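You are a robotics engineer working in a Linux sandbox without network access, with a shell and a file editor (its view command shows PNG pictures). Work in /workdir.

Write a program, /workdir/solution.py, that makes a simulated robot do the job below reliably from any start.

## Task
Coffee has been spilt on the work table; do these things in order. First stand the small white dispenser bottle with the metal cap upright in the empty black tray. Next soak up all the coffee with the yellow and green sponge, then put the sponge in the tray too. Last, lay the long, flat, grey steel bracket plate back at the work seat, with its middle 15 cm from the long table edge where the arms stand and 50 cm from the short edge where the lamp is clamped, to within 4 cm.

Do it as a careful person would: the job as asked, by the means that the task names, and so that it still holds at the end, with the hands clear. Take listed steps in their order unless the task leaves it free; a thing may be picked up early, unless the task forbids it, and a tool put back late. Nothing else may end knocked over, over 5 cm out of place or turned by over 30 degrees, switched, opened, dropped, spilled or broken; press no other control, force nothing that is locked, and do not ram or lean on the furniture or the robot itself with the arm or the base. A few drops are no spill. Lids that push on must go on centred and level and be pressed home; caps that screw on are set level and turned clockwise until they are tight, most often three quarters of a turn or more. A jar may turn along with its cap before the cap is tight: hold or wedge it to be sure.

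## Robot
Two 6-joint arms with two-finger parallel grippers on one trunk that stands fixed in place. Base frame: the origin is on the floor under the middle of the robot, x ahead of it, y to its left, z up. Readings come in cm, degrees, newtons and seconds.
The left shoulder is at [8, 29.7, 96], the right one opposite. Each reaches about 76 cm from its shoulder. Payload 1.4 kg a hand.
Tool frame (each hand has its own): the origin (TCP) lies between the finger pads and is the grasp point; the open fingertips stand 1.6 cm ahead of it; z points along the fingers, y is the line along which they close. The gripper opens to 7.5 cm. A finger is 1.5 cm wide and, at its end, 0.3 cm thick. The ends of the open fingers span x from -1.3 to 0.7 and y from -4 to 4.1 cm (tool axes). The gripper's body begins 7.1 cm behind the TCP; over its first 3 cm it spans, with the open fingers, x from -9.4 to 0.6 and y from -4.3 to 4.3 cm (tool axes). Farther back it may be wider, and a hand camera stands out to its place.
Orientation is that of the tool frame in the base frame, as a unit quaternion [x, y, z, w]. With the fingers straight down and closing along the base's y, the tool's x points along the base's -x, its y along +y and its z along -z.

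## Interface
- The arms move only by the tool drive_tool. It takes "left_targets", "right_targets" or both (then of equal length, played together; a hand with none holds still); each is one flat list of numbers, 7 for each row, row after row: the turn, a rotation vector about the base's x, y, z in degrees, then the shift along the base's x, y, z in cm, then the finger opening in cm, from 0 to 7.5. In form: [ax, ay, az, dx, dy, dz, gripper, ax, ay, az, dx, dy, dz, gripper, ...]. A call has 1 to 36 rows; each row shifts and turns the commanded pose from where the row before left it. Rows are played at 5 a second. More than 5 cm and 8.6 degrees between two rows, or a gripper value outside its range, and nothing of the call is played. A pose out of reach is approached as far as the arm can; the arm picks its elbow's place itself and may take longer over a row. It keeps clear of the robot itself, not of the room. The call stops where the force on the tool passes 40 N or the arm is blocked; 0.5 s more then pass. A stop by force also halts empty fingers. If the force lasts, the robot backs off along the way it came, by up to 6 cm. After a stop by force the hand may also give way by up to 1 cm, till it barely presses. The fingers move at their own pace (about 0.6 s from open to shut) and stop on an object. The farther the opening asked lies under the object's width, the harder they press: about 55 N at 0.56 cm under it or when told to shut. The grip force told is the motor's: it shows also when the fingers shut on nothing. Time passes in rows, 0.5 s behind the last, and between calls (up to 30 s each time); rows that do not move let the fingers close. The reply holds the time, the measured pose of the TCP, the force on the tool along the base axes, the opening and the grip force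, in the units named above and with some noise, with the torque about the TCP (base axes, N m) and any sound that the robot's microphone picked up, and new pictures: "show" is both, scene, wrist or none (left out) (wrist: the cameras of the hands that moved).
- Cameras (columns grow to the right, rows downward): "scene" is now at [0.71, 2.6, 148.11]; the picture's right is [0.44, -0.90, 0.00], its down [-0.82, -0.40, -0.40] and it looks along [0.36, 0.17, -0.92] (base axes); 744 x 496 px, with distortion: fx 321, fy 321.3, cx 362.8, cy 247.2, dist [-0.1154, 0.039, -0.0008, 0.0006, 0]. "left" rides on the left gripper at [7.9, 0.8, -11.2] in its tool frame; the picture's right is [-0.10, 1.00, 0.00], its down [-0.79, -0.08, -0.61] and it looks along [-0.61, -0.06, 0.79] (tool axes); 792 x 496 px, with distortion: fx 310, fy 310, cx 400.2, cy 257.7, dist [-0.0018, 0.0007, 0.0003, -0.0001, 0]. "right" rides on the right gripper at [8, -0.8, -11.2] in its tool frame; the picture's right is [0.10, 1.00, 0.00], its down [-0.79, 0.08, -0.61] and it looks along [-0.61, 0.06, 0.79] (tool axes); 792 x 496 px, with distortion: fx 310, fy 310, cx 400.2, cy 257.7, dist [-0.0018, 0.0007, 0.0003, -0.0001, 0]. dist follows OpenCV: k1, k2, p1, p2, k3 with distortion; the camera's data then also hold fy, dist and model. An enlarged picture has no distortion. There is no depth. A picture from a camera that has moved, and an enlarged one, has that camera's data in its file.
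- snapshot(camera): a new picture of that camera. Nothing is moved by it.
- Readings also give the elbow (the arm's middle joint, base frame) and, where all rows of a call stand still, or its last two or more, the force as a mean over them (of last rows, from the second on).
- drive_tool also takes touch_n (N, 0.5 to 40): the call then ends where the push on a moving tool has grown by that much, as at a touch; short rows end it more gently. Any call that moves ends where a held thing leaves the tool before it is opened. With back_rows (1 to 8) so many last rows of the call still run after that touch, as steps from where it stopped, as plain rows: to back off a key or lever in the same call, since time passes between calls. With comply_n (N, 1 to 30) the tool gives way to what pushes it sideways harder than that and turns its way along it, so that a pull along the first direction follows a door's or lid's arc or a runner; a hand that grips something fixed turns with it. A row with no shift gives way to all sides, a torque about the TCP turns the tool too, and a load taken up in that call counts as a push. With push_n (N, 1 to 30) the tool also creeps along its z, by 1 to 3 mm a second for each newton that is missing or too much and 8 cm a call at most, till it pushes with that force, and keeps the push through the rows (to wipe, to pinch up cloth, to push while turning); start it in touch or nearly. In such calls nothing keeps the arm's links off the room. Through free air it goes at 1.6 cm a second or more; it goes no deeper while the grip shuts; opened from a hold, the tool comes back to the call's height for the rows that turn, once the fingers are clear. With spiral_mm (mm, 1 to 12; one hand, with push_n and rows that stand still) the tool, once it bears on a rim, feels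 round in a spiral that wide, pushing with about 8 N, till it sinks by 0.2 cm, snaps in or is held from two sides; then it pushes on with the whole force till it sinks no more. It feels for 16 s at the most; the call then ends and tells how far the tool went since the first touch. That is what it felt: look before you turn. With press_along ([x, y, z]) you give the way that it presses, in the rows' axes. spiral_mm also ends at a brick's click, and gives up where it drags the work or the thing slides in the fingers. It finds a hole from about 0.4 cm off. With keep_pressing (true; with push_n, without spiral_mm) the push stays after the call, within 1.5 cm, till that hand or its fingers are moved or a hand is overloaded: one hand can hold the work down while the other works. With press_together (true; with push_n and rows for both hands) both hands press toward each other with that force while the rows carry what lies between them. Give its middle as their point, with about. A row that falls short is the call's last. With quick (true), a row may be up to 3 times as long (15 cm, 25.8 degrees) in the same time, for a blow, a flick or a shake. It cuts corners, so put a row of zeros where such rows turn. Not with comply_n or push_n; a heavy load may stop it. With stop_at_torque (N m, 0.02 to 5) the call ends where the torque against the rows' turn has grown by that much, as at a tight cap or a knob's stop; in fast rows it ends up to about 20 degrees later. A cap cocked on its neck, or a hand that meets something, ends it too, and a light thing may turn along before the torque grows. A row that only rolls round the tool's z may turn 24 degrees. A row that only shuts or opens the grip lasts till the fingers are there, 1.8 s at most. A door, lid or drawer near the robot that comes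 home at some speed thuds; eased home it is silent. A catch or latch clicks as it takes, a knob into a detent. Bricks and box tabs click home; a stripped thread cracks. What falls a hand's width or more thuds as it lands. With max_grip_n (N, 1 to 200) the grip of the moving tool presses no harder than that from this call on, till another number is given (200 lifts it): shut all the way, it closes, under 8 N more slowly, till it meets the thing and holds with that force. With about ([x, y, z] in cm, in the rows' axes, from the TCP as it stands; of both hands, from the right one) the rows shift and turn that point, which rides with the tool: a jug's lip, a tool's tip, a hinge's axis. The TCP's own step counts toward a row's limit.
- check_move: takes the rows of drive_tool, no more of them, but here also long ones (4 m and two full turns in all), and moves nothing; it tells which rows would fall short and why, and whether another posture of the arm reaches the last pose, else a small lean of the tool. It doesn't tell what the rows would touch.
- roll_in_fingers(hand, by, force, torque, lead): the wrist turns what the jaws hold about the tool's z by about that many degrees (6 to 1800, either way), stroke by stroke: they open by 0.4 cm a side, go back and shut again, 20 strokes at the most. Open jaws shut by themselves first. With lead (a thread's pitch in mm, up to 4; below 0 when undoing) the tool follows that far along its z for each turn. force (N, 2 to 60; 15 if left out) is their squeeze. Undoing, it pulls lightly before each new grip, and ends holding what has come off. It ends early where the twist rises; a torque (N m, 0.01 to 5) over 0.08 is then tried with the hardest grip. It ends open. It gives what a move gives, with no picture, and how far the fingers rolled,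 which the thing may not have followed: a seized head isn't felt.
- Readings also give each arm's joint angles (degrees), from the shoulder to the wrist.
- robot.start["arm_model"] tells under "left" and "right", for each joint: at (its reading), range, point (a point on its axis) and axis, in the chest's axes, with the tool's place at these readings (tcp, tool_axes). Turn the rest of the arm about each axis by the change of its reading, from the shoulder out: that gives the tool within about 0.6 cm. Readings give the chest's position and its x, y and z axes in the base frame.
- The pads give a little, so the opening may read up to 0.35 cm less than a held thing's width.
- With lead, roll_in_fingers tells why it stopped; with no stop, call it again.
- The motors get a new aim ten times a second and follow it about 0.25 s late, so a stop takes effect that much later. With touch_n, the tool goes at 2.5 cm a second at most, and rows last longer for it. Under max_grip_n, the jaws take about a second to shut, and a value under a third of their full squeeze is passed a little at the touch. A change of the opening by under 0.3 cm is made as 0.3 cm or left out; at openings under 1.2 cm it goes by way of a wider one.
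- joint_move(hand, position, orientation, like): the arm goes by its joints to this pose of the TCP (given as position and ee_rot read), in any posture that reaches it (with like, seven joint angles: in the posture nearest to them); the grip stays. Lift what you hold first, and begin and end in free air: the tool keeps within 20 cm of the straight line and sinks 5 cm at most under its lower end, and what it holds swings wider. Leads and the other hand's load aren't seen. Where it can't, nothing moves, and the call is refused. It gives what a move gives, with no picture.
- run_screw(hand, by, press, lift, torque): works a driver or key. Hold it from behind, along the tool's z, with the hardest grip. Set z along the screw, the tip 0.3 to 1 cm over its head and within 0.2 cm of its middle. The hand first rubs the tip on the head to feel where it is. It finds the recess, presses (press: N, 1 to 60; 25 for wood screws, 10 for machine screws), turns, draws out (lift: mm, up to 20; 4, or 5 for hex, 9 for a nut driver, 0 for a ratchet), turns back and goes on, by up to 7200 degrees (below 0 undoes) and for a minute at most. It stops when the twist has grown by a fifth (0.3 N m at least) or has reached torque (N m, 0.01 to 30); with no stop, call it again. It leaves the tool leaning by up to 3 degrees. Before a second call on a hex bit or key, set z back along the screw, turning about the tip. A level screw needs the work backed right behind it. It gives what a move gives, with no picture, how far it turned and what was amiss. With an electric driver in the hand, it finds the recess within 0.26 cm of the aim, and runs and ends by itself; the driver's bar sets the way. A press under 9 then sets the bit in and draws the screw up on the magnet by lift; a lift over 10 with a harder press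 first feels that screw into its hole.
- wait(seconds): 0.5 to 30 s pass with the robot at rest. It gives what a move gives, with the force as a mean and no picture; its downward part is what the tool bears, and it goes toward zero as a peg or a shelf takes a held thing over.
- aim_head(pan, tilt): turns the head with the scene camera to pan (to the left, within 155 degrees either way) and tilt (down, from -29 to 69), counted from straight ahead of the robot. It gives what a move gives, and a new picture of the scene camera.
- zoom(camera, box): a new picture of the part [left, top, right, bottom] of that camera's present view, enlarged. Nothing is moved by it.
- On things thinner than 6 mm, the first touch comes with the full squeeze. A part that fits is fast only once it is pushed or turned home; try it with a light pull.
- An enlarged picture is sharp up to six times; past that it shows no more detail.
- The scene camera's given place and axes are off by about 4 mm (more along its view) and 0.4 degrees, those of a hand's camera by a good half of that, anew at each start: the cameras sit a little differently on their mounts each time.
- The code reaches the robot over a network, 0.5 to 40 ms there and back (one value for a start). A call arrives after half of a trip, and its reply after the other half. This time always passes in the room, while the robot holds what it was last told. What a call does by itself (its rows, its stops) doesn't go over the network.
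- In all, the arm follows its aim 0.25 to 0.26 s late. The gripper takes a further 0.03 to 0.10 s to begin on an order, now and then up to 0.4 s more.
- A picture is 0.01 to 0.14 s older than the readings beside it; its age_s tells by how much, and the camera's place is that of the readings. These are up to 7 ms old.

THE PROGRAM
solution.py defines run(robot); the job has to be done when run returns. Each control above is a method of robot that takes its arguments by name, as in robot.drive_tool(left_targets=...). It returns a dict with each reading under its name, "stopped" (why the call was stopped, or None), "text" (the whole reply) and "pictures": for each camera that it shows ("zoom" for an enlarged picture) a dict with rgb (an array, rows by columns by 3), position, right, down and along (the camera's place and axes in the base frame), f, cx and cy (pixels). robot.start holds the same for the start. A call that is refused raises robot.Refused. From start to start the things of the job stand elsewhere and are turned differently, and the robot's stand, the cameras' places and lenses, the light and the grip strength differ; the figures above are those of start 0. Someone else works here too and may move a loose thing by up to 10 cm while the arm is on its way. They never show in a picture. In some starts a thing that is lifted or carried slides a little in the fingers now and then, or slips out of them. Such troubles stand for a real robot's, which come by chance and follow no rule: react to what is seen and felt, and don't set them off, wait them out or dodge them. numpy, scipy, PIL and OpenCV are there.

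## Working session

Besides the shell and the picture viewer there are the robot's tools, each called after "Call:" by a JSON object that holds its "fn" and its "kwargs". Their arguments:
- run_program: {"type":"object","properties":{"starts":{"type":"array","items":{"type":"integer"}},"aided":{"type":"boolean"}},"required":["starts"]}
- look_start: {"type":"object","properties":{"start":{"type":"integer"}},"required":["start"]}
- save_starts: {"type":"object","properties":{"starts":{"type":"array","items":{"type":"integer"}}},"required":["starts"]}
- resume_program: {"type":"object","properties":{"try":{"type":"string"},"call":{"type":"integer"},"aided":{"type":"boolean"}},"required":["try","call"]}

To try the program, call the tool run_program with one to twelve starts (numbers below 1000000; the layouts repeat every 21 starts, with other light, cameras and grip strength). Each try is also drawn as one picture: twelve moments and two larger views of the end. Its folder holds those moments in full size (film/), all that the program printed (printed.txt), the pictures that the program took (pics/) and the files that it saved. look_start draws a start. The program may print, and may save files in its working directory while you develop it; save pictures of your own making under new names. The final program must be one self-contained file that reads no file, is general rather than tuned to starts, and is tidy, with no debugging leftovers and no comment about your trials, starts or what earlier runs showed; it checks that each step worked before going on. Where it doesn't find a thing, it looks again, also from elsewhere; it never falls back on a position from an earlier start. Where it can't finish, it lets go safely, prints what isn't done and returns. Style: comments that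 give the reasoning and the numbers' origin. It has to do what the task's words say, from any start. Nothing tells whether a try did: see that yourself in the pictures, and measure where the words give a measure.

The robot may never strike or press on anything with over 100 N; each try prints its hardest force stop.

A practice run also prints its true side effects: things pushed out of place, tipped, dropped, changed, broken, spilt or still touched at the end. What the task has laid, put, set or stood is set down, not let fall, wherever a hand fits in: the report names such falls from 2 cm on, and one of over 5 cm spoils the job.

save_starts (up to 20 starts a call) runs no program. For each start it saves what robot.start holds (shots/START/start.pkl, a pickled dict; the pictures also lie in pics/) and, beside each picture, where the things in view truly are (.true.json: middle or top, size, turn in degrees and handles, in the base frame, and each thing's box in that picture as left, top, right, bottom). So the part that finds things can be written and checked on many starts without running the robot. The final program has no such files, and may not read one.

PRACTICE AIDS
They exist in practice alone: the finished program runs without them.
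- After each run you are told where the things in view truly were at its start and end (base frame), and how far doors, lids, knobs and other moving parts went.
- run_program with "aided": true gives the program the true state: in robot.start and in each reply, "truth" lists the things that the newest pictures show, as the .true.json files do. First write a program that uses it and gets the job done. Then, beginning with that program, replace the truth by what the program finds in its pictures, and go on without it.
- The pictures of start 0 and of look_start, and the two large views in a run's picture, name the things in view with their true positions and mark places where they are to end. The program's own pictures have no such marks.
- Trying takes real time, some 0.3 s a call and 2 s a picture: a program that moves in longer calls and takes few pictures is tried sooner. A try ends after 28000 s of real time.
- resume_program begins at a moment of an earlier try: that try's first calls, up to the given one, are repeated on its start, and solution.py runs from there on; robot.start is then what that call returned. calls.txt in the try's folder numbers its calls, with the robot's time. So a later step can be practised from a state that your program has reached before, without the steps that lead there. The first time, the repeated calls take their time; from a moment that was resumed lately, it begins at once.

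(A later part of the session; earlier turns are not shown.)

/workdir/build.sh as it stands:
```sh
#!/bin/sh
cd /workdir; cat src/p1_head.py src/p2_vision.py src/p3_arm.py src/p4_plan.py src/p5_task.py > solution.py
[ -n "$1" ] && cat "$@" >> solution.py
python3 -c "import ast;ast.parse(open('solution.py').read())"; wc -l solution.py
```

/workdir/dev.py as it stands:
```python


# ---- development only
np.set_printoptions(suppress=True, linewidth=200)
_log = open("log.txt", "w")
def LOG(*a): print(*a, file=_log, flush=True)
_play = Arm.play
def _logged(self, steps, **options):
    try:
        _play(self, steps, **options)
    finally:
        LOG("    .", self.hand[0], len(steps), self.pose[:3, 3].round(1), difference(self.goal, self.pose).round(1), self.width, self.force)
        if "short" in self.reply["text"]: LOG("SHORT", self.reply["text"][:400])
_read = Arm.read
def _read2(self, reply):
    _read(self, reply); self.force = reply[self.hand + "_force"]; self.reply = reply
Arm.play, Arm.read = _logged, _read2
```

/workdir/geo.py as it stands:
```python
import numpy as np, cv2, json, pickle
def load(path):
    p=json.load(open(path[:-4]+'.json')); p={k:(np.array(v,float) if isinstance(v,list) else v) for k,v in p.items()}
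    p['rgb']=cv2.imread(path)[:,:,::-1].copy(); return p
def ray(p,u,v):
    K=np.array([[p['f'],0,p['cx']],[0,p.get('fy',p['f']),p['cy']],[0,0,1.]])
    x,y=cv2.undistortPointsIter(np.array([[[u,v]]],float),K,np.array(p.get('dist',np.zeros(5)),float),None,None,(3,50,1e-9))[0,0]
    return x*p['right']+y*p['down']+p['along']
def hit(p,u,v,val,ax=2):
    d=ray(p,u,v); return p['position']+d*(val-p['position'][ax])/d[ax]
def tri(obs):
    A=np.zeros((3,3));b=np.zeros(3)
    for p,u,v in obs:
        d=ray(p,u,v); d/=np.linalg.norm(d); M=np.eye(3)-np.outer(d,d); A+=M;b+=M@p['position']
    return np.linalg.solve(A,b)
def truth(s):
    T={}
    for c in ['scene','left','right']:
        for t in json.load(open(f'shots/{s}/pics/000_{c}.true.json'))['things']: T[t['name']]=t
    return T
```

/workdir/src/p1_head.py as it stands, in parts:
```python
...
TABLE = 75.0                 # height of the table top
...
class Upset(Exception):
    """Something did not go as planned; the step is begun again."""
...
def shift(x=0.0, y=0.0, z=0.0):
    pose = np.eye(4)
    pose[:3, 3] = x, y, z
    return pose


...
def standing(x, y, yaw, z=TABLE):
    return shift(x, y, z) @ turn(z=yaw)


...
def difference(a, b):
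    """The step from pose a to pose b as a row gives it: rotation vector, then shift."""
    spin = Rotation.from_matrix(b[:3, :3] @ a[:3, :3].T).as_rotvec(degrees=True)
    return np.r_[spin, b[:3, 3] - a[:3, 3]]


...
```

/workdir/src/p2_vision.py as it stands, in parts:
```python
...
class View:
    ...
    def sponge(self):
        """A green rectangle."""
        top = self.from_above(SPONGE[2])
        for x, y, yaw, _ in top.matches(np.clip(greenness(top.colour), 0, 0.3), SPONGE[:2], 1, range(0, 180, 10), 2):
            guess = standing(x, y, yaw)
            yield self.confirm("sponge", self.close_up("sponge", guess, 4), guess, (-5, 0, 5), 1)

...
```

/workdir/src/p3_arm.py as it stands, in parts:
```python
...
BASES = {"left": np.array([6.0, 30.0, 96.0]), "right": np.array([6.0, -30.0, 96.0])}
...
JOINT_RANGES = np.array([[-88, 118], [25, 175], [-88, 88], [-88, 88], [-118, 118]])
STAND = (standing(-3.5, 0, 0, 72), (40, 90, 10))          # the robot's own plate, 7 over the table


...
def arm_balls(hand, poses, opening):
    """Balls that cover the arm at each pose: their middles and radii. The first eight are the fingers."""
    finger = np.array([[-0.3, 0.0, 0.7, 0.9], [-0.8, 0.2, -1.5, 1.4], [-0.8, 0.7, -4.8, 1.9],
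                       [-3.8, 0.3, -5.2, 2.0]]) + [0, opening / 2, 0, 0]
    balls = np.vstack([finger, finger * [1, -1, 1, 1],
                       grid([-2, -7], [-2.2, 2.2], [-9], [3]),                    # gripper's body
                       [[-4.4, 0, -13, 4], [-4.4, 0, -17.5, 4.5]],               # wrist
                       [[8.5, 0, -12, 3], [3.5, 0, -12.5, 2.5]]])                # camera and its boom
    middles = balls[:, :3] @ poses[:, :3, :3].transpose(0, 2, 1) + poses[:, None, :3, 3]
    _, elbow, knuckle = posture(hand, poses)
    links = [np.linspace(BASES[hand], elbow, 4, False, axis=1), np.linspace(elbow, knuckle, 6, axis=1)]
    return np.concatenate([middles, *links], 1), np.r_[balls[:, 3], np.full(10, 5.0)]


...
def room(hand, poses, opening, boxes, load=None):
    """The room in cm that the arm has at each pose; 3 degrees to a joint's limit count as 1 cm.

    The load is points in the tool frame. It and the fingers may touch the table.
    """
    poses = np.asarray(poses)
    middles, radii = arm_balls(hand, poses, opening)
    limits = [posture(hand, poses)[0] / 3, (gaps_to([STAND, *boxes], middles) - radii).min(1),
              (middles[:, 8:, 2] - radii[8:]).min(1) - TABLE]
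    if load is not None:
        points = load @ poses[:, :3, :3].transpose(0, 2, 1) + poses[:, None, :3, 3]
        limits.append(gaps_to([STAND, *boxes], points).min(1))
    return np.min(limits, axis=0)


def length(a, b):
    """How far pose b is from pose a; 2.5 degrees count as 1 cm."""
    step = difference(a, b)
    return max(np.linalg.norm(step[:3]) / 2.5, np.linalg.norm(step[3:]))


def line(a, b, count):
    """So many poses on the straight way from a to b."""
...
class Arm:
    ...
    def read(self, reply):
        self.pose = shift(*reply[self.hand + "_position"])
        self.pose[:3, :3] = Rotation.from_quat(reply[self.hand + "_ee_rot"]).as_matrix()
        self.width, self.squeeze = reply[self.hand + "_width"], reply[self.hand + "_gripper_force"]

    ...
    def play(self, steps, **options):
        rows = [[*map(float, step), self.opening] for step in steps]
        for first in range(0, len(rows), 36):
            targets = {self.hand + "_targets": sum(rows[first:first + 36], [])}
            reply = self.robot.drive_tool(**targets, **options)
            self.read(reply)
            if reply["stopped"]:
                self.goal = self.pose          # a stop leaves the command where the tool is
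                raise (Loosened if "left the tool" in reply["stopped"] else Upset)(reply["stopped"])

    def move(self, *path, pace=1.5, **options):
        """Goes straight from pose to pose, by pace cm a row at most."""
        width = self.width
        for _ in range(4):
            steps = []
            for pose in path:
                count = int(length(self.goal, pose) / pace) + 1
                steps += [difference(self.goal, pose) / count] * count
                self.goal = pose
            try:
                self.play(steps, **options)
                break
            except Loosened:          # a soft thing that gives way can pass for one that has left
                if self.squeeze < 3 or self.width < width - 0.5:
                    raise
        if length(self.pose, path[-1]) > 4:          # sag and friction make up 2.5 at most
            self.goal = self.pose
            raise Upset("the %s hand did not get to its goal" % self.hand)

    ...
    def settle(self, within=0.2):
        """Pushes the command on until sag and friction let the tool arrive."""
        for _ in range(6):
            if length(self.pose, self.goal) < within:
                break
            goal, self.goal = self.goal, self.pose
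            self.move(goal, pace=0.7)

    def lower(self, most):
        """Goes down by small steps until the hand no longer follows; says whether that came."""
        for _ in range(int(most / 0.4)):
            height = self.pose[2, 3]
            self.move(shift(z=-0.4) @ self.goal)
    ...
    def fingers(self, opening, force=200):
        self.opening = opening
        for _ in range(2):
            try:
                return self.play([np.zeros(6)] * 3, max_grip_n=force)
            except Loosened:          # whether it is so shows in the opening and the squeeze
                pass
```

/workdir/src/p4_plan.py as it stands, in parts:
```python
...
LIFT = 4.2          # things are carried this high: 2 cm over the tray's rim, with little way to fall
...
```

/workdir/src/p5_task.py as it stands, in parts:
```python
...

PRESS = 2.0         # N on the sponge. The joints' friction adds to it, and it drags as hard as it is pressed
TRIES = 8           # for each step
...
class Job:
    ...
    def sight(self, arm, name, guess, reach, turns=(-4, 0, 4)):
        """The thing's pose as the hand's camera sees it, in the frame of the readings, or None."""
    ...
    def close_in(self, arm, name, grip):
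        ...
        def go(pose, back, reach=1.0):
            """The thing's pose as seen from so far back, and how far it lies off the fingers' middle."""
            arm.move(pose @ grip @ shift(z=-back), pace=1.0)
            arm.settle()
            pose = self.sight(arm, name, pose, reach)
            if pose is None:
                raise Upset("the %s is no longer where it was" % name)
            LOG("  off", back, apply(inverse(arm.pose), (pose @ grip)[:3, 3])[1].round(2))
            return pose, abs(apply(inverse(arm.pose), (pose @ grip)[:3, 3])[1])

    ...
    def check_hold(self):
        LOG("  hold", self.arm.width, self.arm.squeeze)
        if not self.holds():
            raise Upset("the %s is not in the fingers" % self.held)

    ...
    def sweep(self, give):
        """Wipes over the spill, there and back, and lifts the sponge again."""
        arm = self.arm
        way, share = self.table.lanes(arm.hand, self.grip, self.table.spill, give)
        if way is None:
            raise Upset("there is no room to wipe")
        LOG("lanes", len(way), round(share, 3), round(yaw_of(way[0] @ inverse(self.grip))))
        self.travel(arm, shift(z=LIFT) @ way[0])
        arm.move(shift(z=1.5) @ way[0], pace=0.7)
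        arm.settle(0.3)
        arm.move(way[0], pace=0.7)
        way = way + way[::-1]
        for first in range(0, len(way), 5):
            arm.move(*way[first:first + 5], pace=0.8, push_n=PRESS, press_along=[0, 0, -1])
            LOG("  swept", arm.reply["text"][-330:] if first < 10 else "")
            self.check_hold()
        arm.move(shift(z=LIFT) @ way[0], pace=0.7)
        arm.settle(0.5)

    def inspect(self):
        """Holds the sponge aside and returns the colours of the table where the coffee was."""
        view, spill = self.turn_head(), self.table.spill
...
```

Call:
{"fn": "run_program", "kwargs": {"starts": [3,18,4], "aided": true}}

```text
start 3: the program ran to its end; ended at 358 s after 266 calls; force stops 0; side effects: none; picture: runs/013_start3/film.png
truly, at the start (base frame, cm): alcohol dispenser middle [36.6, -26.4, 79.6], turned -77.0 degrees; parts tray top [50.0, 2.2, 75.4], turned -90.0 degrees; sponge middle [44.0, 28.2, 76.6]; steel bracket middle [29.9, -7.2, 75.1], turned 62.0 degrees; stained table front top [25.0, 17.0, 75.0], turned -90.0 degrees; lamp switch middle [42.5, -23.6, 78.2], turned to 12.0 degrees (shut -12.0, open 12.0); black parts tray middle [50.0, 2.2, 76.1], turned -90.0 degrees; torch middle [67.0, 3.2, 77.2], turned -90.0 degrees; pliers middle [29.9, 47.8, 75.8], turned -178.0 degrees; mobile phone middle [67.0, -21.8, 75.4], turned 0.0 degrees; insulating tape middle [65.0, 15.2, 75.9], turned -90.0 degrees
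truly, at the end (base frame, cm): alcohol dispenser middle [50.5, -3.7, 80.0], turned -94.0 degrees; parts tray top [49.8, 2.2, 75.4], turned -90.0 degrees; sponge middle [49.8, 5.4, 77.0]; steel bracket middle [30.0, 20.1, 75.1], turned 58.0 degrees; stained table front top [25.0, 17.0, 75.0], turned -90.0 degrees; keyboard flat lead end middle [37.0, 61.4, 78.3], turned to -0.0 degrees (shut -25.0, open 150.0); keyboard flat lead middle [31.7, 59.6, 77.7], turned to -0.1 degrees (shut -25.0, open 150.0); big flat screwdriver middle [31.3, 76.0, 77.0], turned 65.0 degrees; pliers middle [29.9, 47.8, 75.8], turned -178.0 degrees; laptop top case middle [32.1, 74.0, 75.6], turned -90.0 degrees; new laptop keyboard middle [35.2, 74.3, 75.6], turned -90.0 degrees; steel pry tool middle [45.4, 70.6, 75.4], turned -92.0 degrees; silicone repair mat middle [40.7, 73.3, 75.4], turned -90.0 degrees; tweezers arm middle [52.1, 65.4, 76.1], turned to -0.0 degrees (shut 0.0, open 3.0); steel tweezers middle [52.0, 64.9, 75.6], turned -94.0 degrees; black plastic strip middle [47.2, 76.8, 75.7], turned -106.0 degrees
truly, parts that move: lamp switch turns from -12 (shut) to 12 (open) degrees: 12 at the start, 12 to 12 on the way, 12 at the end; tweezers arm turns from 0 (shut) to 3 (open) degrees: -0 at the start, -0 to -0 on the way, -0 at the end; keyboard flat lead end turns from -25 (shut) to 150 (open) degrees: -0 at the start, -0 to -0 on the way, -0 at the end; keyboard flat lead turns from -25 (shut) to 150 (open) degrees: -0.1 at the start, -0.1 to -0.1 on the way, -0.1 at the end
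Beginning the step again: the left hand did not get to its goal

start 18: the program crashed; ended at 137 s after 105 calls; force stops 0; side effects: sponge is still touched; picture: runs/013_start18/film.png
truly, at the start (base frame, cm): alcohol dispenser middle [39.0, -1.0, 79.6], turned 175.0 degrees; parts tray top [51.7, 15.1, 75.4], turned -168.0 degrees; sponge middle [49.4, 36.7, 76.6]; steel bracket middle [25.4, 1.0, 75.1], turned -132.0 degrees; stained table front top [30.0, 17.0, 75.0], turned -90.0 degrees; pliers middle [34.9, 47.8, 75.8], turned -178.0 degrees; keyboard flat lead middle [36.7, 59.6, 77.7], turned to -0.1 degrees (shut -25.0, open 150.0); lamp switch middle [47.5, -23.6, 78.2], turned to 12.0 degrees (shut -12.0, open 12.0); keyboard flat lead end middle [42.0, 61.4, 78.3], turned to -0.0 degrees (shut -25.0, open 150.0); small screwdriver middle [61.1, 60.5, 76.7], turned 84.0 degrees; black parts tray middle [51.7, 15.1, 76.1], turned -168.0 degrees; tweezers arm middle [57.1, 65.4, 76.1], turned to -0.0 degrees (shut 0.0, open 3.0); big flat screwdriver middle [36.3, 76.0, 77.0], turned 65.0 degrees; steel tweezers middle [57.0, 64.9, 75.6], turned -94.0 degrees; steel pry tool middle [50.4, 70.6, 75.4], turned -92.0 degrees; laptop top case middle [37.1, 74.0, 75.6], turned -90.0 degrees
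truly, at the end (base frame, cm): alcohol dispenser middle [57.4, 18.7, 80.0], turned -166.0 degrees; parts tray top [51.7, 15.1, 75.4], turned -168.0 degrees; sponge middle [26.3, 17.2, 77.9]; steel bracket middle [25.4, 1.0, 75.1], turned -132.0 degrees; stained table front top [30.0, 17.0, 75.0], turned -90.0 degrees; black parts tray middle [51.7, 15.1, 76.1], turned -168.0 degrees; pliers middle [34.9, 47.8, 75.8], turned -178.0 degrees; lamp switch middle [47.5, -23.6, 78.2], turned to 12.0 degrees (shut -12.0, open 12.0); keyboard flat lead middle [36.7, 59.6, 77.7], turned to -0.1 degrees (shut -25.0, open 150.0)
truly, parts that move: keyboard flat lead turns from -25 (shut) to 150 (open) degrees: -0.1 at the start, -0.1 to -0.1 on the way, -0.1 at the end; lamp switch turns from -12 (shut) to 12 (open) degrees: 12 at the start, 12 to 12 on the way, 12 at the end; keyboard flat lead end turns from -25 (shut) to 150 (open) degrees: -0 at the start, -0 to -0 on the way, -0 at the end; tweezers arm turns from 0 (shut) to 3 (open) degrees: -0 at the start, -0 to -0 on the way, -0 at the end; kitchen scale tare button slides from 0 (shut) to 2 (open) mm: -0 at the start, -0 to -0 on the way, -0 at the end
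Beginning the step again: the left hand did not get to its goal
Traceback (most recent call last):
  File "solution.py", line 1248, in repeat
    if step(*arguments):
       ~~~~^^^^^^^^^^^^
  File "solution.py", line 1231, in wipe
    self.sweep(give)
    ~~~~~~~~~~^^^^^^
  File "solution.py", line 1196, in sweep
    arm.move(*way[first:first + 5], pace=0.8, push_n=PRESS, press_along=[0, 0, -1])
    ~~~~~~~~^^^^^^^^^^^^^^^^^^^^^^^^^^^^^^^^^^^^^^^^^^^^^^^^^^^^^^^^^^^^^^^^^^^^^^^
  File "solution.py", line 702, in move
    raise Upset("the %s hand did not get to its goal" % self.hand)
<run_path>.Upset: the left hand did not get to its goal

During handling of the above exception, another exception occurred:

Traceback (most recent call last):
  File "solution.py", line 1262, in run
    job.repeat(job.wipe)
    ~~~~~~~~~~^^^^^^^^^^
  File "solution.py", line 1253, in repeat
    self.recover()
    ~~~~~~~~~~~~^^
  File "solution.py", line 1173, in recover
    self.set_down(self.carry(self.table.stops(self.held, self.arm.pose)))
                  ~~~~~~~~~~^^^^^^^^^^^^^^^^^^^^^^^^^^^^^^^^^^^^^^^^^^^^
  File "solution.py", line 1136, in carry
    self.travel(arm, shift(z=LIFT) @ place @ self.grip)
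    ~~~~~~~~~~~^^^^^^^^^^^^^^^^^^^^^^^^^^^^^^^^^^^^^^^^
  File "solution.py", line 960, in travel
    arm.glide(*way)
    ~~~~~~~~~^^^^^^
  File "solution.py", line 709, in glide
    self.move(pose, pace=1.2)
    ~~~~~~~~~^^^^^^^^^^^^^^^^
  File "solution.py", line 702, in move
    raise Upset("the %s hand did not get to its goal" % self.hand)
<run_path>.Upset: the left hand did not get to its goal

start 4: the program crashed; ended at 150 s after 135 calls; force stops 0; side effects: sponge is still touched; picture: runs/013_start4/film.png
truly, at the start (base frame, cm): alcohol dispenser middle [54.6, -15.0, 79.6], turned -48.0 degrees; parts tray top [52.8, 4.5, 75.4], turned 85.0 degrees; sponge middle [41.6, 28.2, 76.6]; steel bracket middle [33.8, -9.2, 75.1], turned 15.0 degrees; stained table front top [35.0, 12.0, 75.0], turned -90.0 degrees; black parts tray middle [52.8, 4.5, 76.1], turned 85.0 degrees; pliers middle [39.9, 42.8, 75.8], turned -178.0 degrees; lamp switch middle [52.5, -28.6, 78.2], turned to 12.0 degrees (shut -12.0, open 12.0); keyboard flat lead middle [41.7, 54.6, 77.7], turned to -0.1 degrees (shut -25.0, open 150.0); insulating tape middle [71.7, 17.0, 75.9], turned -90.0 degrees; keyboard flat lead end middle [47.0, 56.4, 78.3], turned to -0.0 degrees (shut -25.0, open 150.0)
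truly, at the end (base frame, cm): alcohol dispenser middle [53.6, 10.6, 80.0], turned -94.0 degrees; parts tray top [52.8, 4.7, 75.4], turned 84.0 degrees; sponge middle [31.4, 12.3, 76.6]; steel bracket middle [33.8, -9.2, 75.1], turned 15.0 degrees; stained table front top [35.0, 12.0, 75.0], turned -90.0 degrees; black parts tray middle [52.8, 4.7, 76.1], turned 84.0 degrees; pliers middle [39.9, 42.8, 75.8], turned -178.0 degrees; lamp switch middle [52.5, -28.6, 78.2], turned to 12.0 degrees (shut -12.0, open 12.0); insulating tape middle [71.7, 17.0, 75.9], turned -90.0 degrees; torch middle [73.7, 5.0, 77.2], turned -90.0 degrees; keyboard flat lead middle [41.7, 54.6, 77.7], turned to -0.1 degrees (shut -25.0, open 150.0)
truly, parts that move: lamp switch turns from -12 (shut) to 12 (open) degrees: 12 at the start, 12 to 12 on the way, 12 at the end; keyboard flat lead turns from -25 (shut) to 150 (open) degrees: -0.1 at the start, -0.1 to -0.1 on the way, -0.1 at the end; keyboard flat lead end turns from -25 (shut) to 150 (open) degrees: -0 at the start, -0 to -0 on the way, -0 at the end; tweezers arm turns from 0 (shut) to 3 (open) degrees: -0 at the start, -0 to -0 on the way, -0 at the end
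Beginning the step again: the bottle is no longer where it was
Beginning the step again: the left hand did not get to its goal
Traceback (most recent call last):
  File "solution.py", line 1248, in repeat
    if step(*arguments):
       ~~~~^^^^^^^^^^^^
  File "solution.py", line 1231, in wipe
    self.sweep(give)
    ~~~~~~~~~~^^^^^^
  File "solution.py", line 1196, in sweep
    arm.move(*way[first:first + 5], pace=0.8, push_n=PRESS, press_along=[0, 0, -1])
    ~~~~~~~~^^^^^^^^^^^^^^^^^^^^^^^^^^^^^^^^^^^^^^^^^^^^^^^^^^^^^^^^^^^^^^^^^^^^^^^
  File "solution.py", line 702, in move
    raise Upset("the %s hand did not get to its goal" % self.hand)
<run_path>.Upset: the left hand did not get to its goal

During handling of the above exception, another exception occurred:

Traceback (most recent call last):
  File "solution.py", line 1262, in run
    job.repeat(job.wipe)
    ~~~~~~~~~~^^^^^^^^^^
  File "solution.py", line 1253, in repeat
    self.recover()
    ~~~~~~~~~~~~^^
  File "solution.py", line 1173, in recover
    self.set_down(self.carry(self.table.stops(self.held, self.arm.pose)))
                  ~~~~~~~~~~^^^^^^^^^^^^^^^^^^^^^^^^^^^^^^^^^^^^^^^^^^^^
  File "solution.py", line 1136, in carry
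    self.travel(arm, shift(z=LIFT) @ place @ self.grip)
    ~~~~~~~~~~~^^^^^^^^^^^^^^^^^^^^^^^^^^^^^^^^^^^^^^^^
  File "solution.py", line 960, in travel
    arm.glide(*way)
    ~~~~~~~~~^^^^^^
  File "solution.py", line 709, in glide
    self.move(pose, pace=1.2)
    ~~~~~~~~~^^^^^^^^^^^^^^^^
  File "solution.py", line 702, in move
    raise Upset("the %s hand did not get to its goal" % self.hand)
<run_path>.Upset: the left hand did not get to its goal
```

```bash
cd /workdir && for s in 3 18 4; do echo == $s; awk '/^take sponge/{c++} c==1' runs/013_start$s/log.txt | grep -v "fit " | awk '/^lanes/{d=1} d||/off|sight/' | grep -v "\. l 3 \[.* 8[01]\.[0-9]\]" | head -36 | cut -c1-420 | grep -v "hold\|swept $"; done
```

```text
== 3
  sight -0.17 [-2.1  2.9  0.9 -0.1 -0.1 -0.5]
  off 9.0 0.06
  sight -0.17 [0.3 0.  0.4 0.2 0.3 0.1]
  off 6.4 0.21
  sight -0.14 [-0.1 -0.  -0.1  0.1  0.1  0.1]
  off 3.4000000000000004 0.06
  sight -0.2 [-0.1  0.1 -0.   0.1  0.  -0. ]
  off 2.0000000000000004 -0.17
  sight None [ 0.   0.  -0.1  0.1 -0.1  0. ]
  off 0.0 -0.05
lanes 18 1.0 0
    . l 4 [24.5 11.7 78.8] [-0.9 -1.1 -0.3  0.6 -0.5  0.2] 3.94 [0.9, -0.8, 2.0]
    . l 2 [24.  12.2 78.4] [-0.1 -0.2 -0.1  0.1  0.  -0.2] 3.94 [0.2, -0.4, 1.4]
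    . l 3 [23.9 12.2 77.1] [-0.1 -0.2 -0.1  0.   0.   0. ] 3.94 [-1.3, 1.7, 4.5]
    . l 13 [24.3 13.  76.9] [-3.1 -0.5  0.2  0.3 -6.7 -0.2] 3.94 [0.9, -4.8, 2.6]
SHORT time_s: 108.3
left_position: [24.26, 13.02, 76.87]
left_ee_rot: [-0.003, 0.998, -0.027, 0.061]
left_force: [0.9, -4.8, 2.6]
left_moment: [0.04, -0.13, 0.03]
left_width: 3.94
left_gripper_force: 8.2
left_joint angles: [38.0, 17.2, 0.0, 139.0, 16.4, 91.9, 38.2]
left_elbow: [13.72, 24.0, 121.2]
left hand out of reach, approached as far as the arm can: row 5 (row 5: the arm would meet the robot's body
UPSET the left hand did not get to its goal
    . l 3 [24.3 13.  76.9] [0. 0. 0. 0. 0. 0.] 3.94 [0.9, -4.5, 3.3]
carry sponge [26.6 14.8 75. ] 0
    . l 3 [24.6 15.5 78.4] [ 3.4  1.3  0.  -1.   1.6 -0.7] 3.94 [1.3, -1.7, -3.5]
    . l 4 [26.4 16.2 79.3] [ 2.8  0.5  0.  -0.4  1.4  0.2] 3.94 [0.8, 0.1, 2.0]
    . l 3 [26.5 15.5 78.9] [ 1.3  0.5 -0.  -0.3  0.6 -0.2] 3.94 [-1.0, 0.5, 0.4]
    . l 2 [27.  14.8 79.1] [ 0.1 -0.2 -0.2  0.1 -0.  -0. ] 3.94 [-2.5, 1.9, -0.6]
    . l 3 [27.4 14.5 77.4] [-0.7 -0.7 -0.   0.5 -0.4  0.3] 3.94 [-0.2, -0.4, 1.4]
    . l 1 [27.3 14.5 77.2] [-0.7 -0.7 -0.1  0.4 -0.4  0.5] 3.94 [-0.7, 0.8, 4.2]
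    . l 1 [27.3 14.5 76.9] [-0.7 -0.7 -0.1  0.5 -0.4  0.6] 3.94 [-2.0, 1.0, 6.7]
== 18
  sight None [ 0.1 -1.  -1.5  0.2  0.6  0. ]
  off 9.0 0.35
  sight 0.17 [ 0.1 -0.4  0.   0.  -0.   0. ]
  off 6.6 0.07
  sight 0.18 [ 0.2 -0.1 -0.  -0.1 -0.   0. ]
  off 3.6 -0.09
  sight 0.15 [ 0.2 -0.3  0.3 -0.   0.   0. ]
  off 2.2 -0.06
  sight None [ 0. -0. -0. -0. -0.  0.]
  off 0.0 -0.06
lanes 19 0.96 75
    . l 1 [49.6 36.8 81.6] [ 0.1  0.1 -0.1  0.1  0.   0. ] 4.1 [0.2, -0.2, -1.4]
    . l 3 [46.7 35.3 82. ] [-0.1 -0.2  0.4  0.2  0.2  0.4] 4.1 [0.4, -0.6, -0.9]
    . l 4 [34.6 13.  79.2] [-1.3 -0.8  0.1  0.6  0.   0.3] 4.1 [-0.6, -0.2, 1.7]
    . l 2 [33.9 12.9 78.7] [ 0.   0.2 -0.4 -0.1 -0.  -0.2] 4.1 [-2.5, 0.9, 1.6]
    . l 3 [34.1 12.8 77.6] [-0.1  0.  -0.4  0.1 -0.2  0.2] 4.11 [0.0, 0.4, 2.0]
    . l 13 [32.8 13.4 77.3] [ -5.7 -10.2  -1.6   5.   -2.7  -0.1] 4.08 [5.9, -1.9, 5.0]
UPSET the left hand did not get to its goal
    . l 3 [32.8 13.4 77.3] [ 0.  0.  0. -0.  0.  0.] 4.08 [6.3, -1.6, 5.6]
carry sponge [31.7 14.5 75. ] 90
    . l 3 [29.3 15.3 77.2] [ 2.3  6.4  0.2 -3.1  1.5 -1.5] 4.11 [3.0, -1.6, -0.4]
    . l 3 [26.4 16.9 78.8] [ 4.3 12.1  0.6 -5.6  2.7 -1.4] 4.1 [-2.6, 0.4, -1.6]
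== 4
  sight -0.06 [-1.3  1.6  0.9  0.4 -0.3 -0.7]
  off 9.0 -0.34
  sight -0.07 [0.3 0.  0.3 0.  0.1 0. ]
  off 6.9 0.07
  sight -0.03 [-0.2  0.1 -0.2  0.1  0.1  0.1]
  off 3.9000000000000004 0.13
  sight -0.07 [-0.2 -0.1 -0.1 -0.  -0.   0. ]
  off 3.9000000000000004 -0.03
  sight -0.06 [-0.   0.6 -0.1  0.  -0.  -0. ]
  off 2.5000000000000004 -0.11
  sight None [ 0.3 -0.   0.3  0.   0.   0. ]
  off 0.0 0.11
lanes 21 0.999 -105
    . l 3 [38.3 25.6 81. ] [-0.6 -0.7  0.1  0.5  0.1  0. ] 4.12 [2.1, -0.2, -2.1]
    . l 3 [34.9 23.6 81. ] [-0.8  0.2  0.1  0.2  0.1  0. ] 4.12 [-1.0, 1.0, -3.7]
    . l 3 [31.9 21.4 81. ] [-0.8  0.3  0.4  0.3  0.1 -0. ] 4.12 [-4.1, -0.4, 0.9]
    . l 4 [31.3 20.7 78.6] [-0.9  0.2  0.4  0.6 -0.1  0.3] 4.12 [-2.2, 0.7, 2.9]
    . l 1 [30.8 20.7 78.2] [-0.2  0.1 -0.4  0.  -0.1 -0.1] 4.12 [-1.4, 0.1, 1.3]
    . l 3 [31.  20.6 77.1] [-0.2 -0.2 -0.5  0.2 -0.2  0.3] 4.14 [-0.3, 0.6, 6.6]
    . l 9 [35.4 19.3 77. ] [ 0.1  2.9 -0.2 -1.5  0.2  0.3] 4.14 [-7.2, 2.3, 4.6]
  swept h: 7.5
right_gripper_force: 0.0
right_joint angles: [-49.4, -4.0, 0.0, 115.9, 67.9, 89.9, 0.7]
right_elbow: [6.11, -30.12, 122.3]
left joints allow a turn about the tool's z of: [20.0, -220.0]
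chest position: [-0.01, 0.01, 95.99]
chest axes: [[1.0, 0.0, 0.0001], [0.0, 1.0, 0.0], [-0.0001, 0.0, 1.0]]
head pan, tilt: [-12.1, 52.1]
    . l 17 [38.6 13.8 76.7] [-2.6 -4.8 -0.5  2.4 -1.2 -0. ] 4.14 [4.9, -1.7, 6.0]
  swept h: 7.5
right_gripper_force: 0.0
right_joint angles: [-49.4, -4.0, 0.0, 115.9, 67.9, 89.9, 0.7]
right_elbow: [6.11, -30.12, 122.3]
left joints allow a turn about the tool's z of: [30.0, -210.0]
chest position: [-0.01, 0.01, 95.99]
```

```bash
cd /workdir && cut -c1-330 runs/012_start3/log.txt; python3 - <<'E'
import pickle
o=pickle.load(open('runs/012_start3/self.pkl','rb'))
import collections
d=collections.OrderedDict()
for yaw,tilt,y,z,lo,hi,why in o: d.setdefault((yaw,tilt,z),[]).append(f"{hi:.1f}{'b' if 'body' in why else ''}")
for k,v in d.items(): print(k,v)
print(set(w[:200] for *_,w in o if 'body' in w).pop() if any('body' in w for *_,w in o) else list(set(w[:250] for *_,w in o))[:3])
E
sed -n '78,86p' runs/011_start3/calls.txt
```

```text
    . l 7 [34.1 24.8 84.3] [ 0.3 -0.2  0.3  0.1 -0.2  0.3] 7.51 [1.6, -1.3, 1.8]
(23.4, 18.9, 0, 0)  every row is in reach
(23.4, 21, 0, 0) {'stopped': None, 'every row is in reach': '', 'truth': [{'name': 'alcohol dispenser', 'centre': [36.6, -26.4, 79.6], 'size': [5.6, 5.6, 9.2], 'yaw': -77.0, 'tilt': 0, 'foot_top_z': [75.0, 84.2]}, {'name': 'parts tray', 'top': [50.0, 2.2, 75.4], 'size': [22.4, 15.4], 'yaw': -90.0}, {'name': 'sponge', 'centre': [
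(23.4, 24, 0, 0)  every row is in reach
(22, 30, 0, 0)  every row is in reach
(19, 10, 0, 0)  every row is in reach
(0, 0, 76.5) ['17.2b', '18.8b', '20.2b', '21.0b', '18.8b']
(0, 0, 81) ['17.2b', '17.2b', '20.2b', '22.5b', '17.2b']
(-45, 0, 76.5) ['30.0', '21.8b', '21.8b', '21.8b', '21.8b']
(-45, 0, 81) ['36.0', '21.8b', '21.0b', '21.8b', '21.8b']
(-90, 0, 76.5) ['36.0', '23.2b', '23.2b', '23.2b', '23.2b']
(-90, 0, 81) ['36.0', '22.5b', '22.5b', '22.5b', '22.5b']
(45, 0, 76.5) ['21.8b', '21.8b', '21.8b', '21.8b', '21.8b']
(45, 0, 81) ['21.8b', '21.8b', '21.0b', '21.8b', '21.8b']
(90, 0, 76.5) ['36.0', '23.2b', '23.2b', '23.2b', '23.2b']
(90, 0, 81) ['36.0', '22.5b', '22.5b', '22.5b', '23.2b']
(0, 20, 76.5) ['30.8b', '30.8b', '30.8b', '30.8b', '30.8b']
(0, 20, 81) ['19.5b', '21.0b', '23.2b', '24.0b', '22.5b']
(0, 40, 76.5) ['32.2b', '32.2b', '32.2b', '32.2b', '32.2b']
(0, 40, 81) ['32.2b', '32.2b', '32.2b', '32.2b', '32.2b']
(-60, 30, 76.5) ['24.0b', '24.0b', '24.0b', '24.0b', '24.0b']
(-60, 30, 81) ['24.0b', '24.0b', '24.0b', '24.0b', '24.0b']
(60, 30, 76.5) ['36.0', '26.2b', '26.2b', '26.2b', '26.2b']
(60, 30, 81) ['36.0', '24.8b', '24.8b', '24.8b', '24.8b']
left hand would fall short: row 1 (row 1: the arm would meet the robot's body; short by 0.7 cm and 1.0 degrees; no clear posture reaches the last pose from here; it does with the tool turned by [-10.0
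78 92.6 s drive_tool
79 93.9 s drive_tool
80 94.8 s drive_tool
81 96.2 s drive_tool
82 101.1 s drive_tool
83 104.6 s drive_tool
84 105.7 s drive_tool
85 106.9 s drive_tool
86 108.0 s drive_tool
```

```bash
cd /workdir && python3 - <<'E'
def sub(f,a,b):
    s=open(f).read(); assert s.count(a)==1,(f,a,s.count(a)); open(f,'w').write(s.replace(a,b))
f='src/p3_arm.py'
sub(f,'''            if reply["stopped"]:
                self.goal = self.pose          # a stop leaves the command where the tool is
                raise (Loosened if "left the tool" in reply["stopped"] else Upset)(reply["stopped"])
''','''            if reply["stopped"] or "out of reach" in reply["text"]:
                self.goal = self.pose          # the other rows are dropped; the command stays with the tool
                if reply["stopped"]:
                    raise (Loosened if "left the tool" in reply["stopped"] else Upset)(reply["stopped"])
                return
''')
sub(f,'''    def move(self, *path, pace=1.5, **options):''','''    def move(self, *path, pace=1.5):''')
sub(f,'''self.play(steps, **options)
                break''','''self.play(steps)
                break''')
sub(f,'''            self.goal = self.pose
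            raise Upset("the %s hand did not get''','''            raise Upset("the %s hand did not get''')
sub(f,'''        for _ in range(6):
            if length(self.pose, self.goal) < within:
                break
            goal, self.goal = self.goal, self.pose
            self.move(goal, pace=0.7)
''','''        goal = self.goal
        for _ in range(6):
            if length(self.pose, goal) < within:
                break
            self.goal = self.pose
            self.move(goal, pace=0.7)
''')
sub(f,'''STAND = (standing(-3.5, 0, 0, 72), (40, 90, 10))          # the robot's own plate, 7 over the table
''','''# The robot's own plate, 7 over the table, and the arms' feet on it, with the room it keeps from itself.
STAND, FOOT_RADIUS = (standing(-3, 0, 0, 72), (40, 90, 10.5)), 6.5
''')
sub(f,'''              (middles[:, 8:, 2] - radii[8:]).min(1) - TABLE]
''','''              (middles[:, 8:, 2] - radii[8:]).min(1) - TABLE,
              (np.linalg.norm((middles - BASES[hand])[:, :16, :2], axis=-1) - radii[:16]).min(1) - FOOT_RADIUS]
''')
sub(f,'''their middles and radii. The first eight are the fingers."""''','''their middles and radii.

    The first 16 are the hand, and of those the first 8 are the fingers.
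    """''')
f='src/p5_task.py'
sub(f,"PRESS = 2.0         # N on the sponge. The joints' friction adds to it, and it drags as hard as it is pressed",
      "DRAG = 3.5          # degrees by which the sponge's drag may bend the soft wrist; that is about 3 N")
s=open(f).read()
a=s.index("        arm.move(way[0], pace=0.7)\n        way = way + way[::-1]"); b=s.index("        arm.move(shift(z=LIFT) @ way[0], pace=0.7)")
s=s[:a]+'''        arm.move(way[0], pace=0.7)
        # The sponge drags as hard as it is pressed, and the wrist's bend shows that better than the
        # force reading does. Pressed hard, it would trail its lane by several centimetres.
        depth, way = 0.2, way + way[::-1]
        for pose in (pose for a, b in zip(way, way[1:]) for pose in line(a, b, int(length(a, b) / 2.2) + 2)[1:]):
            arm.move(shift(z=-depth) @ pose, pace=0.8)
            self.check_hold()
            bend = np.linalg.norm(difference(pose, arm.pose)[:2])
            depth = np.clip(depth + np.clip(0.1 * (DRAG - bend), -0.3, 0.12), -1.0, 1.5)
            LOG("  wipe", round(bend, 1), round(depth, 2), arm.force, difference(pose, arm.pose)[3:].round(1))
'''+s[b:]
open(f,'w').write(s)
sub(f,'''        LOG("  hold", self.arm.width, self.arm.squeeze)
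''','')
s=open('dev.py').read()
s=s.replace('''if "short" in self.reply["text"]: LOG("SHORT", self.reply["text"][:400])''','''if "out of reach" in self.reply["text"]: LOG("SHORT", self.reply["text"][self.reply["text"].index("out of reach"):][:300].split("\\n")[0])''')
open('dev.py','w').write(s)
E
./build.sh dev.py; grep -n -B14 "UPSET the bottle" runs/013_start4/log.txt | cut -c1-130; cat t_plan.py; (time python3 t_plan.py) 2>&1 | cut -c1-200
```

```text
1291 solution.py
14-  fit sponge scene 0.97
15-found sponge [41.1 28.4 75.1] 9
16-found bracket [33.1 -8.8 75.1] 106
17-take bottle right 30
18-    . r 15 [ 50.2 -18.2  88.2] [-0.2  0.2 -0.7 -0.1 -0.4  0.5] 7.5 [-7.9, -3.0, -1.4]
19-    . r 1 [ 50.2 -18.1  88.3] [-0.2  0.2 -0.7 -0.1 -0.4  0.5] 7.5 [-4.5, -1.7, 1.0]
20-    . r 1 [ 50.5 -17.7  87.9] [ 0.2 -0.4  0.2  0.2  0.1  0.1] 7.5 [-6.8, -1.3, 0.3]
21-    . r 1 [ 50.4 -17.6  87.8] [ 0.2 -0.4  0.2  0.2  0.2  0. ] 7.5 [2.8, -0.3, 1.8]
22-    . r 1 [ 50.1 -17.6  87.5] [ 0.1  0.2  0.3 -0.2  0.1 -0.3] 7.5 [4.9, 0.6, 1.3]
23-    . r 1 [ 50.1 -17.8  87.6] [-0.3  0.2  0.2 -0.2 -0.  -0.2] 7.5 [-2.3, -0.6, -1.1]
24-    . r 1 [ 50.5 -17.8  87.9] [ 0.1 -0.2 -0.3  0.2 -0.1  0.1] 7.5 [-5.5, 0.0, -0.6]
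25-    . r 1 [ 50.4 -17.7  87.8] [ 0.1 -0.2 -0.2  0.1  0.1  0. ] 7.5 [-1.4, 0.6, 0.1]
26-  fit bottle right 0.36
27-  sight None False
28:UPSET the bottle is no longer where it was
import sys,time,pickle
exec(''.join(open(f'src/{f}.py').read() for f in ('p1_head','p2_vision','p3_arm','p4_plan','p5_task')))
from geo import truth
LOG=lambda *a:None
def setup(s):
    class R: start=pickle.load(open(f'shots/{s}/start.pkl','rb'))
    J=Job(R); B=J.table; T=truth(s); gl=T['stained table front']['top']; B.near,B.right=gl[0]-11,gl[1]-47
    B.things['lamp']=standing(B.near+31,B.right+3,0)
    P=grid(np.arange(-5.2,5.3,.5),np.arange(-7.5,7.6,.5),[0]); B.spill=P[(P[:,0]/5.25)**2+(P[:,1]/7.5)**2<1]+B.seat[:3,3]+[-2,-2,0]
    for n,k,d in (('bottle','alcohol dispenser',0),('tray','black parts tray',0),('bracket','steel bracket',90)):
        if k in T: B.things[n]=standing(*T[k]['centre'][:2],T[k]['yaw']+d)
    if 'sponge' in T:
        c=np.array(T['sponge']['corners']); e=max((c[0]-c[3],c[0]-c[1]),key=np.linalg.norm); B.things['sponge']=standing(*T['sponge']['centre'][:2],np.degrees(np.arctan2(e[1],e[0])))
    for a in J.arms.values():
        def mv(*p,pace=0,a=a): a.goal=a.pose=p[-1]; J.n.append(len(p))
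        a.move=a.glide=mv
    J.n=[]; J.arms['right'].goal=outstretched('right',-50,21); J.park(); J.note_slide=J.check_hold=lambda:None
    return J
def tl(g): return round(np.degrees(np.arccos(-g[2,2])))
def has(B,hand,name,H): return room(hand,[H,shift(z=LIFT)@H,H@shift(z=-4.5),H@shift(z=-9)],HOLD[name][0],B.obstacles(name)).min()
def sim(J,name):
    out=''; B=J.table
    for hop in range(3):
        t0=time.time(); J.n=[]; tk=B.takes(name)
        if name=='sponge' and hop==0: tk=B.wiping_takes()
        hand,g=next(tk,(None,None))
        if hand is None: raise Failed(out+'no take')
        arm=J.arms[hand]; h1=has(B,hand,name,B.things[name]@g)
        arm.opening=HOLD[name][0]; J.travel(arm,B.things[name]@g@shift(z=-HOVER)); arm.goal=shift(z=LIFT)@B.things[name]@g; J.arm,J.held,J.grip=arm,name,g; arm.width=SIZES[name][1]
        if name=='sponge' and hop==0:
            w,sh=B.lanes(hand,g,B.spill); J.travel(arm,shift(z=LIFT)@w[0]); out+=f'W{len(w)},{sh:.2f} '
        p=J.carry(B.destinations(name)); B.things[name]=p; J.arm=J.held=None; arm.goal=p@g@shift(z=-HOVER); J.park()
        gp=gaps_to(B.obstacles(name),apply(p,skin(SIZES[name]))).min()
        out+=f'{name[:3]} {hand[0]}{tl(g)} {h1:.1f}/{has(B,hand,name,p@g):.1f}/{gp:.1f} {"".join(map(str,J.n))} {time.time()-t0:.0f}s|'
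        if B.in_place(name): break
    return out
def whole(J):
    o=''
    for n in ('bottle','sponge','bracket'):
        try: o+=sim(J,n)
        except (Upset,Failed) as e: o+=f'{n} FAIL {e!r} | '; J.arm=J.held=None
    return o
if __name__=='__main__':
  for s in range(21): print(s,whole(setup(s)),flush=True)
0 bot l45 3.1/3.3/2.4 111 4s|W27,1.00 spo l20 7.8/2.5/2.4 1111 3s|bra l20 7.1/5.1/4.2 131 2s|
1 bot l35 5.9/3.9/2.4 111 4s|W24,1.00 spo l30 3.9/3.0/2.4 1311 3s|bra l10 3.2/3.7/3.9 111 0s|
2 bot r40 1.4/4.0/2.4 313 2s|W26,1.00 spo l30 3.7/3.0/2.5 1111 4s|bra r20 3.1/4.1/8.4 333 1s|
3 bot r25 1.3/3.8/2.4 333 4s|W21,1.00 spo l10 8.5/1.5/3.0 1111 3s|bra l0 5.1/5.0/6.1 111 0s|
4 bot r35 4.0/3.9/2.4 313 3s|W18,1.00 spo l20 6.5/1.6/2.9 1311 4s|bra l10 5.3/2.0/3.3 111 0s|
5 bot r35 2.6/3.9/2.4 313 4s|W22,1.00 spo l30 5.6/3.0/2.4 1111 3s|bra r0 3.6/4.1/6.5 333 1s|
6 bot r35 3.6/2.3/2.4 313 4s|W27,1.00 spo l30 5.6/5.5/4.1 1111 3s|spo r30 5.1/3.0/1.8 333 2s|bra r0 6.8/6.0/9.8 313 1s|
7 bot r20 2.3/2.1/2.4 333 3s|W21,1.00 spo l30 5.6/3.0/2.4 1111 3s|bra l10 4.1/5.3/9.4 111 0s|
8 bot r30 7.2/2.2/2.4 313 4s|W18,1.00 spo l0 7.1/2.5/2.0 1331 5s|bra l20 5.9/2.2/3.5 111 0s|
9 bot l45 3.9/3.3/2.4 111 4s|W18,1.00 spo l20 7.8/2.5/2.4 1311 4s|bra l0 5.3/3.8/5.8 111 0s|
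10 bot r35 1.5/3.9/2.4 313 4s|W18,1.00 spo l0 5.0/2.1/2.5 1331 4s|bra l20 7.1/5.6/3.6 131 2s|
11 bot r45 4.0/4.0/1.8 313 3s|W27,1.00 spo l40 2.5/3.1/1.2 1331 4s|bra r30 4.9/4.9/3.5 333 2s|
12 bot r30 1.4/2.2/2.4 313 3s|W27,1.00 spo l30 5.6/3.0/1.8 1111 3s|bra l0 3.2/7.6/7.0 111 0s|
13 bot l30 3.7/3.9/2.4 111 3s|W21,1.00 spo l20 3.0/2.5/2.4 1311 3s|bra l0 4.2/2.9/3.6 111 0s|
14 bot r50 3.2/2.6/1.8 313 3s|W27,1.00 spo l30 5.6/1.4/2.9 1111 3s|bra r0 5.3/3.7/14.4 313 1s|
15 bot l35 4.8/3.9/2.4 111 5s|W25,0.96 spo l20 7.8/2.5/2.4 1111 11s|bra l20 3.8/1.9/3.3 111 0s|
16 bot r35 4.1/3.9/2.4 313 4s|W21,1.00 spo l20 3.6/2.5/2.4 1111 3s|bra r0 4.4/3.5/9.5 313 1s|
17 bot l45 4.5/3.3/2.4 111 3s|W16,1.00 spo l0 8.3/1.5/2.9 1311 4s|bra l10 3.9/3.4/5.9 111 0s|
18 bot l25 4.3/3.9/2.4 111 5s|W20,0.93 spo l20 7.8/2.5/2.5 1311 14s|bra l0 3.6/2.2/2.9 111 0s|
19 bot r35 1.2/2.3/2.4 313 2s|W27,1.00 spo l30 5.6/1.6/2.9 1111 3s|bra l20 5.8/7.1/6.1 111 0s|
20 bot r50 3.2/2.5/2.4 313 3s|W27,1.00 spo l30 5.6/0.8/0.8 1133 4s|bra r30 4.2/4.9/4.3 313 1s|

real	2m59.182s
user	2m57.251s
sys	0m2.003s
```

```bash
cd /workdir && grep -n "found bottle\|UPSET" runs/013_start4/log.txt | head -4; python3 - <<'E'
def sub(f,a,b):
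    s=open(f).read(); assert s.count(a)==1,(f,a,s.count(a)); open(f,'w').write(s.replace(a,b))
f='src/p5_task.py'
sub(f,'''            arm.move(pose @ grip @ shift(z=-back), pace=1.0)
            arm.settle()
            pose = self.sight(arm, name, pose, reach)''','''            arm.move(pose @ grip @ shift(z=-back), pace=1.0)
            arm.settle(0.2 if back <= clear else 0.5)
            pose = self.sight(arm, name, pose, reach)''')
sub(f,'LOG("  off", back,','LOG("  off", round(back, 1),')
E
./build.sh dev.py
```

```text
13:found bottle [ 53.6 -14.8  75.3] 42
28:UPSET the bottle is no longer where it was
33:found bottle [ 45.7 -11.6  75.2] 41
109:found bottle [53.1 10.9 75.6] 86
1291 solution.py
```

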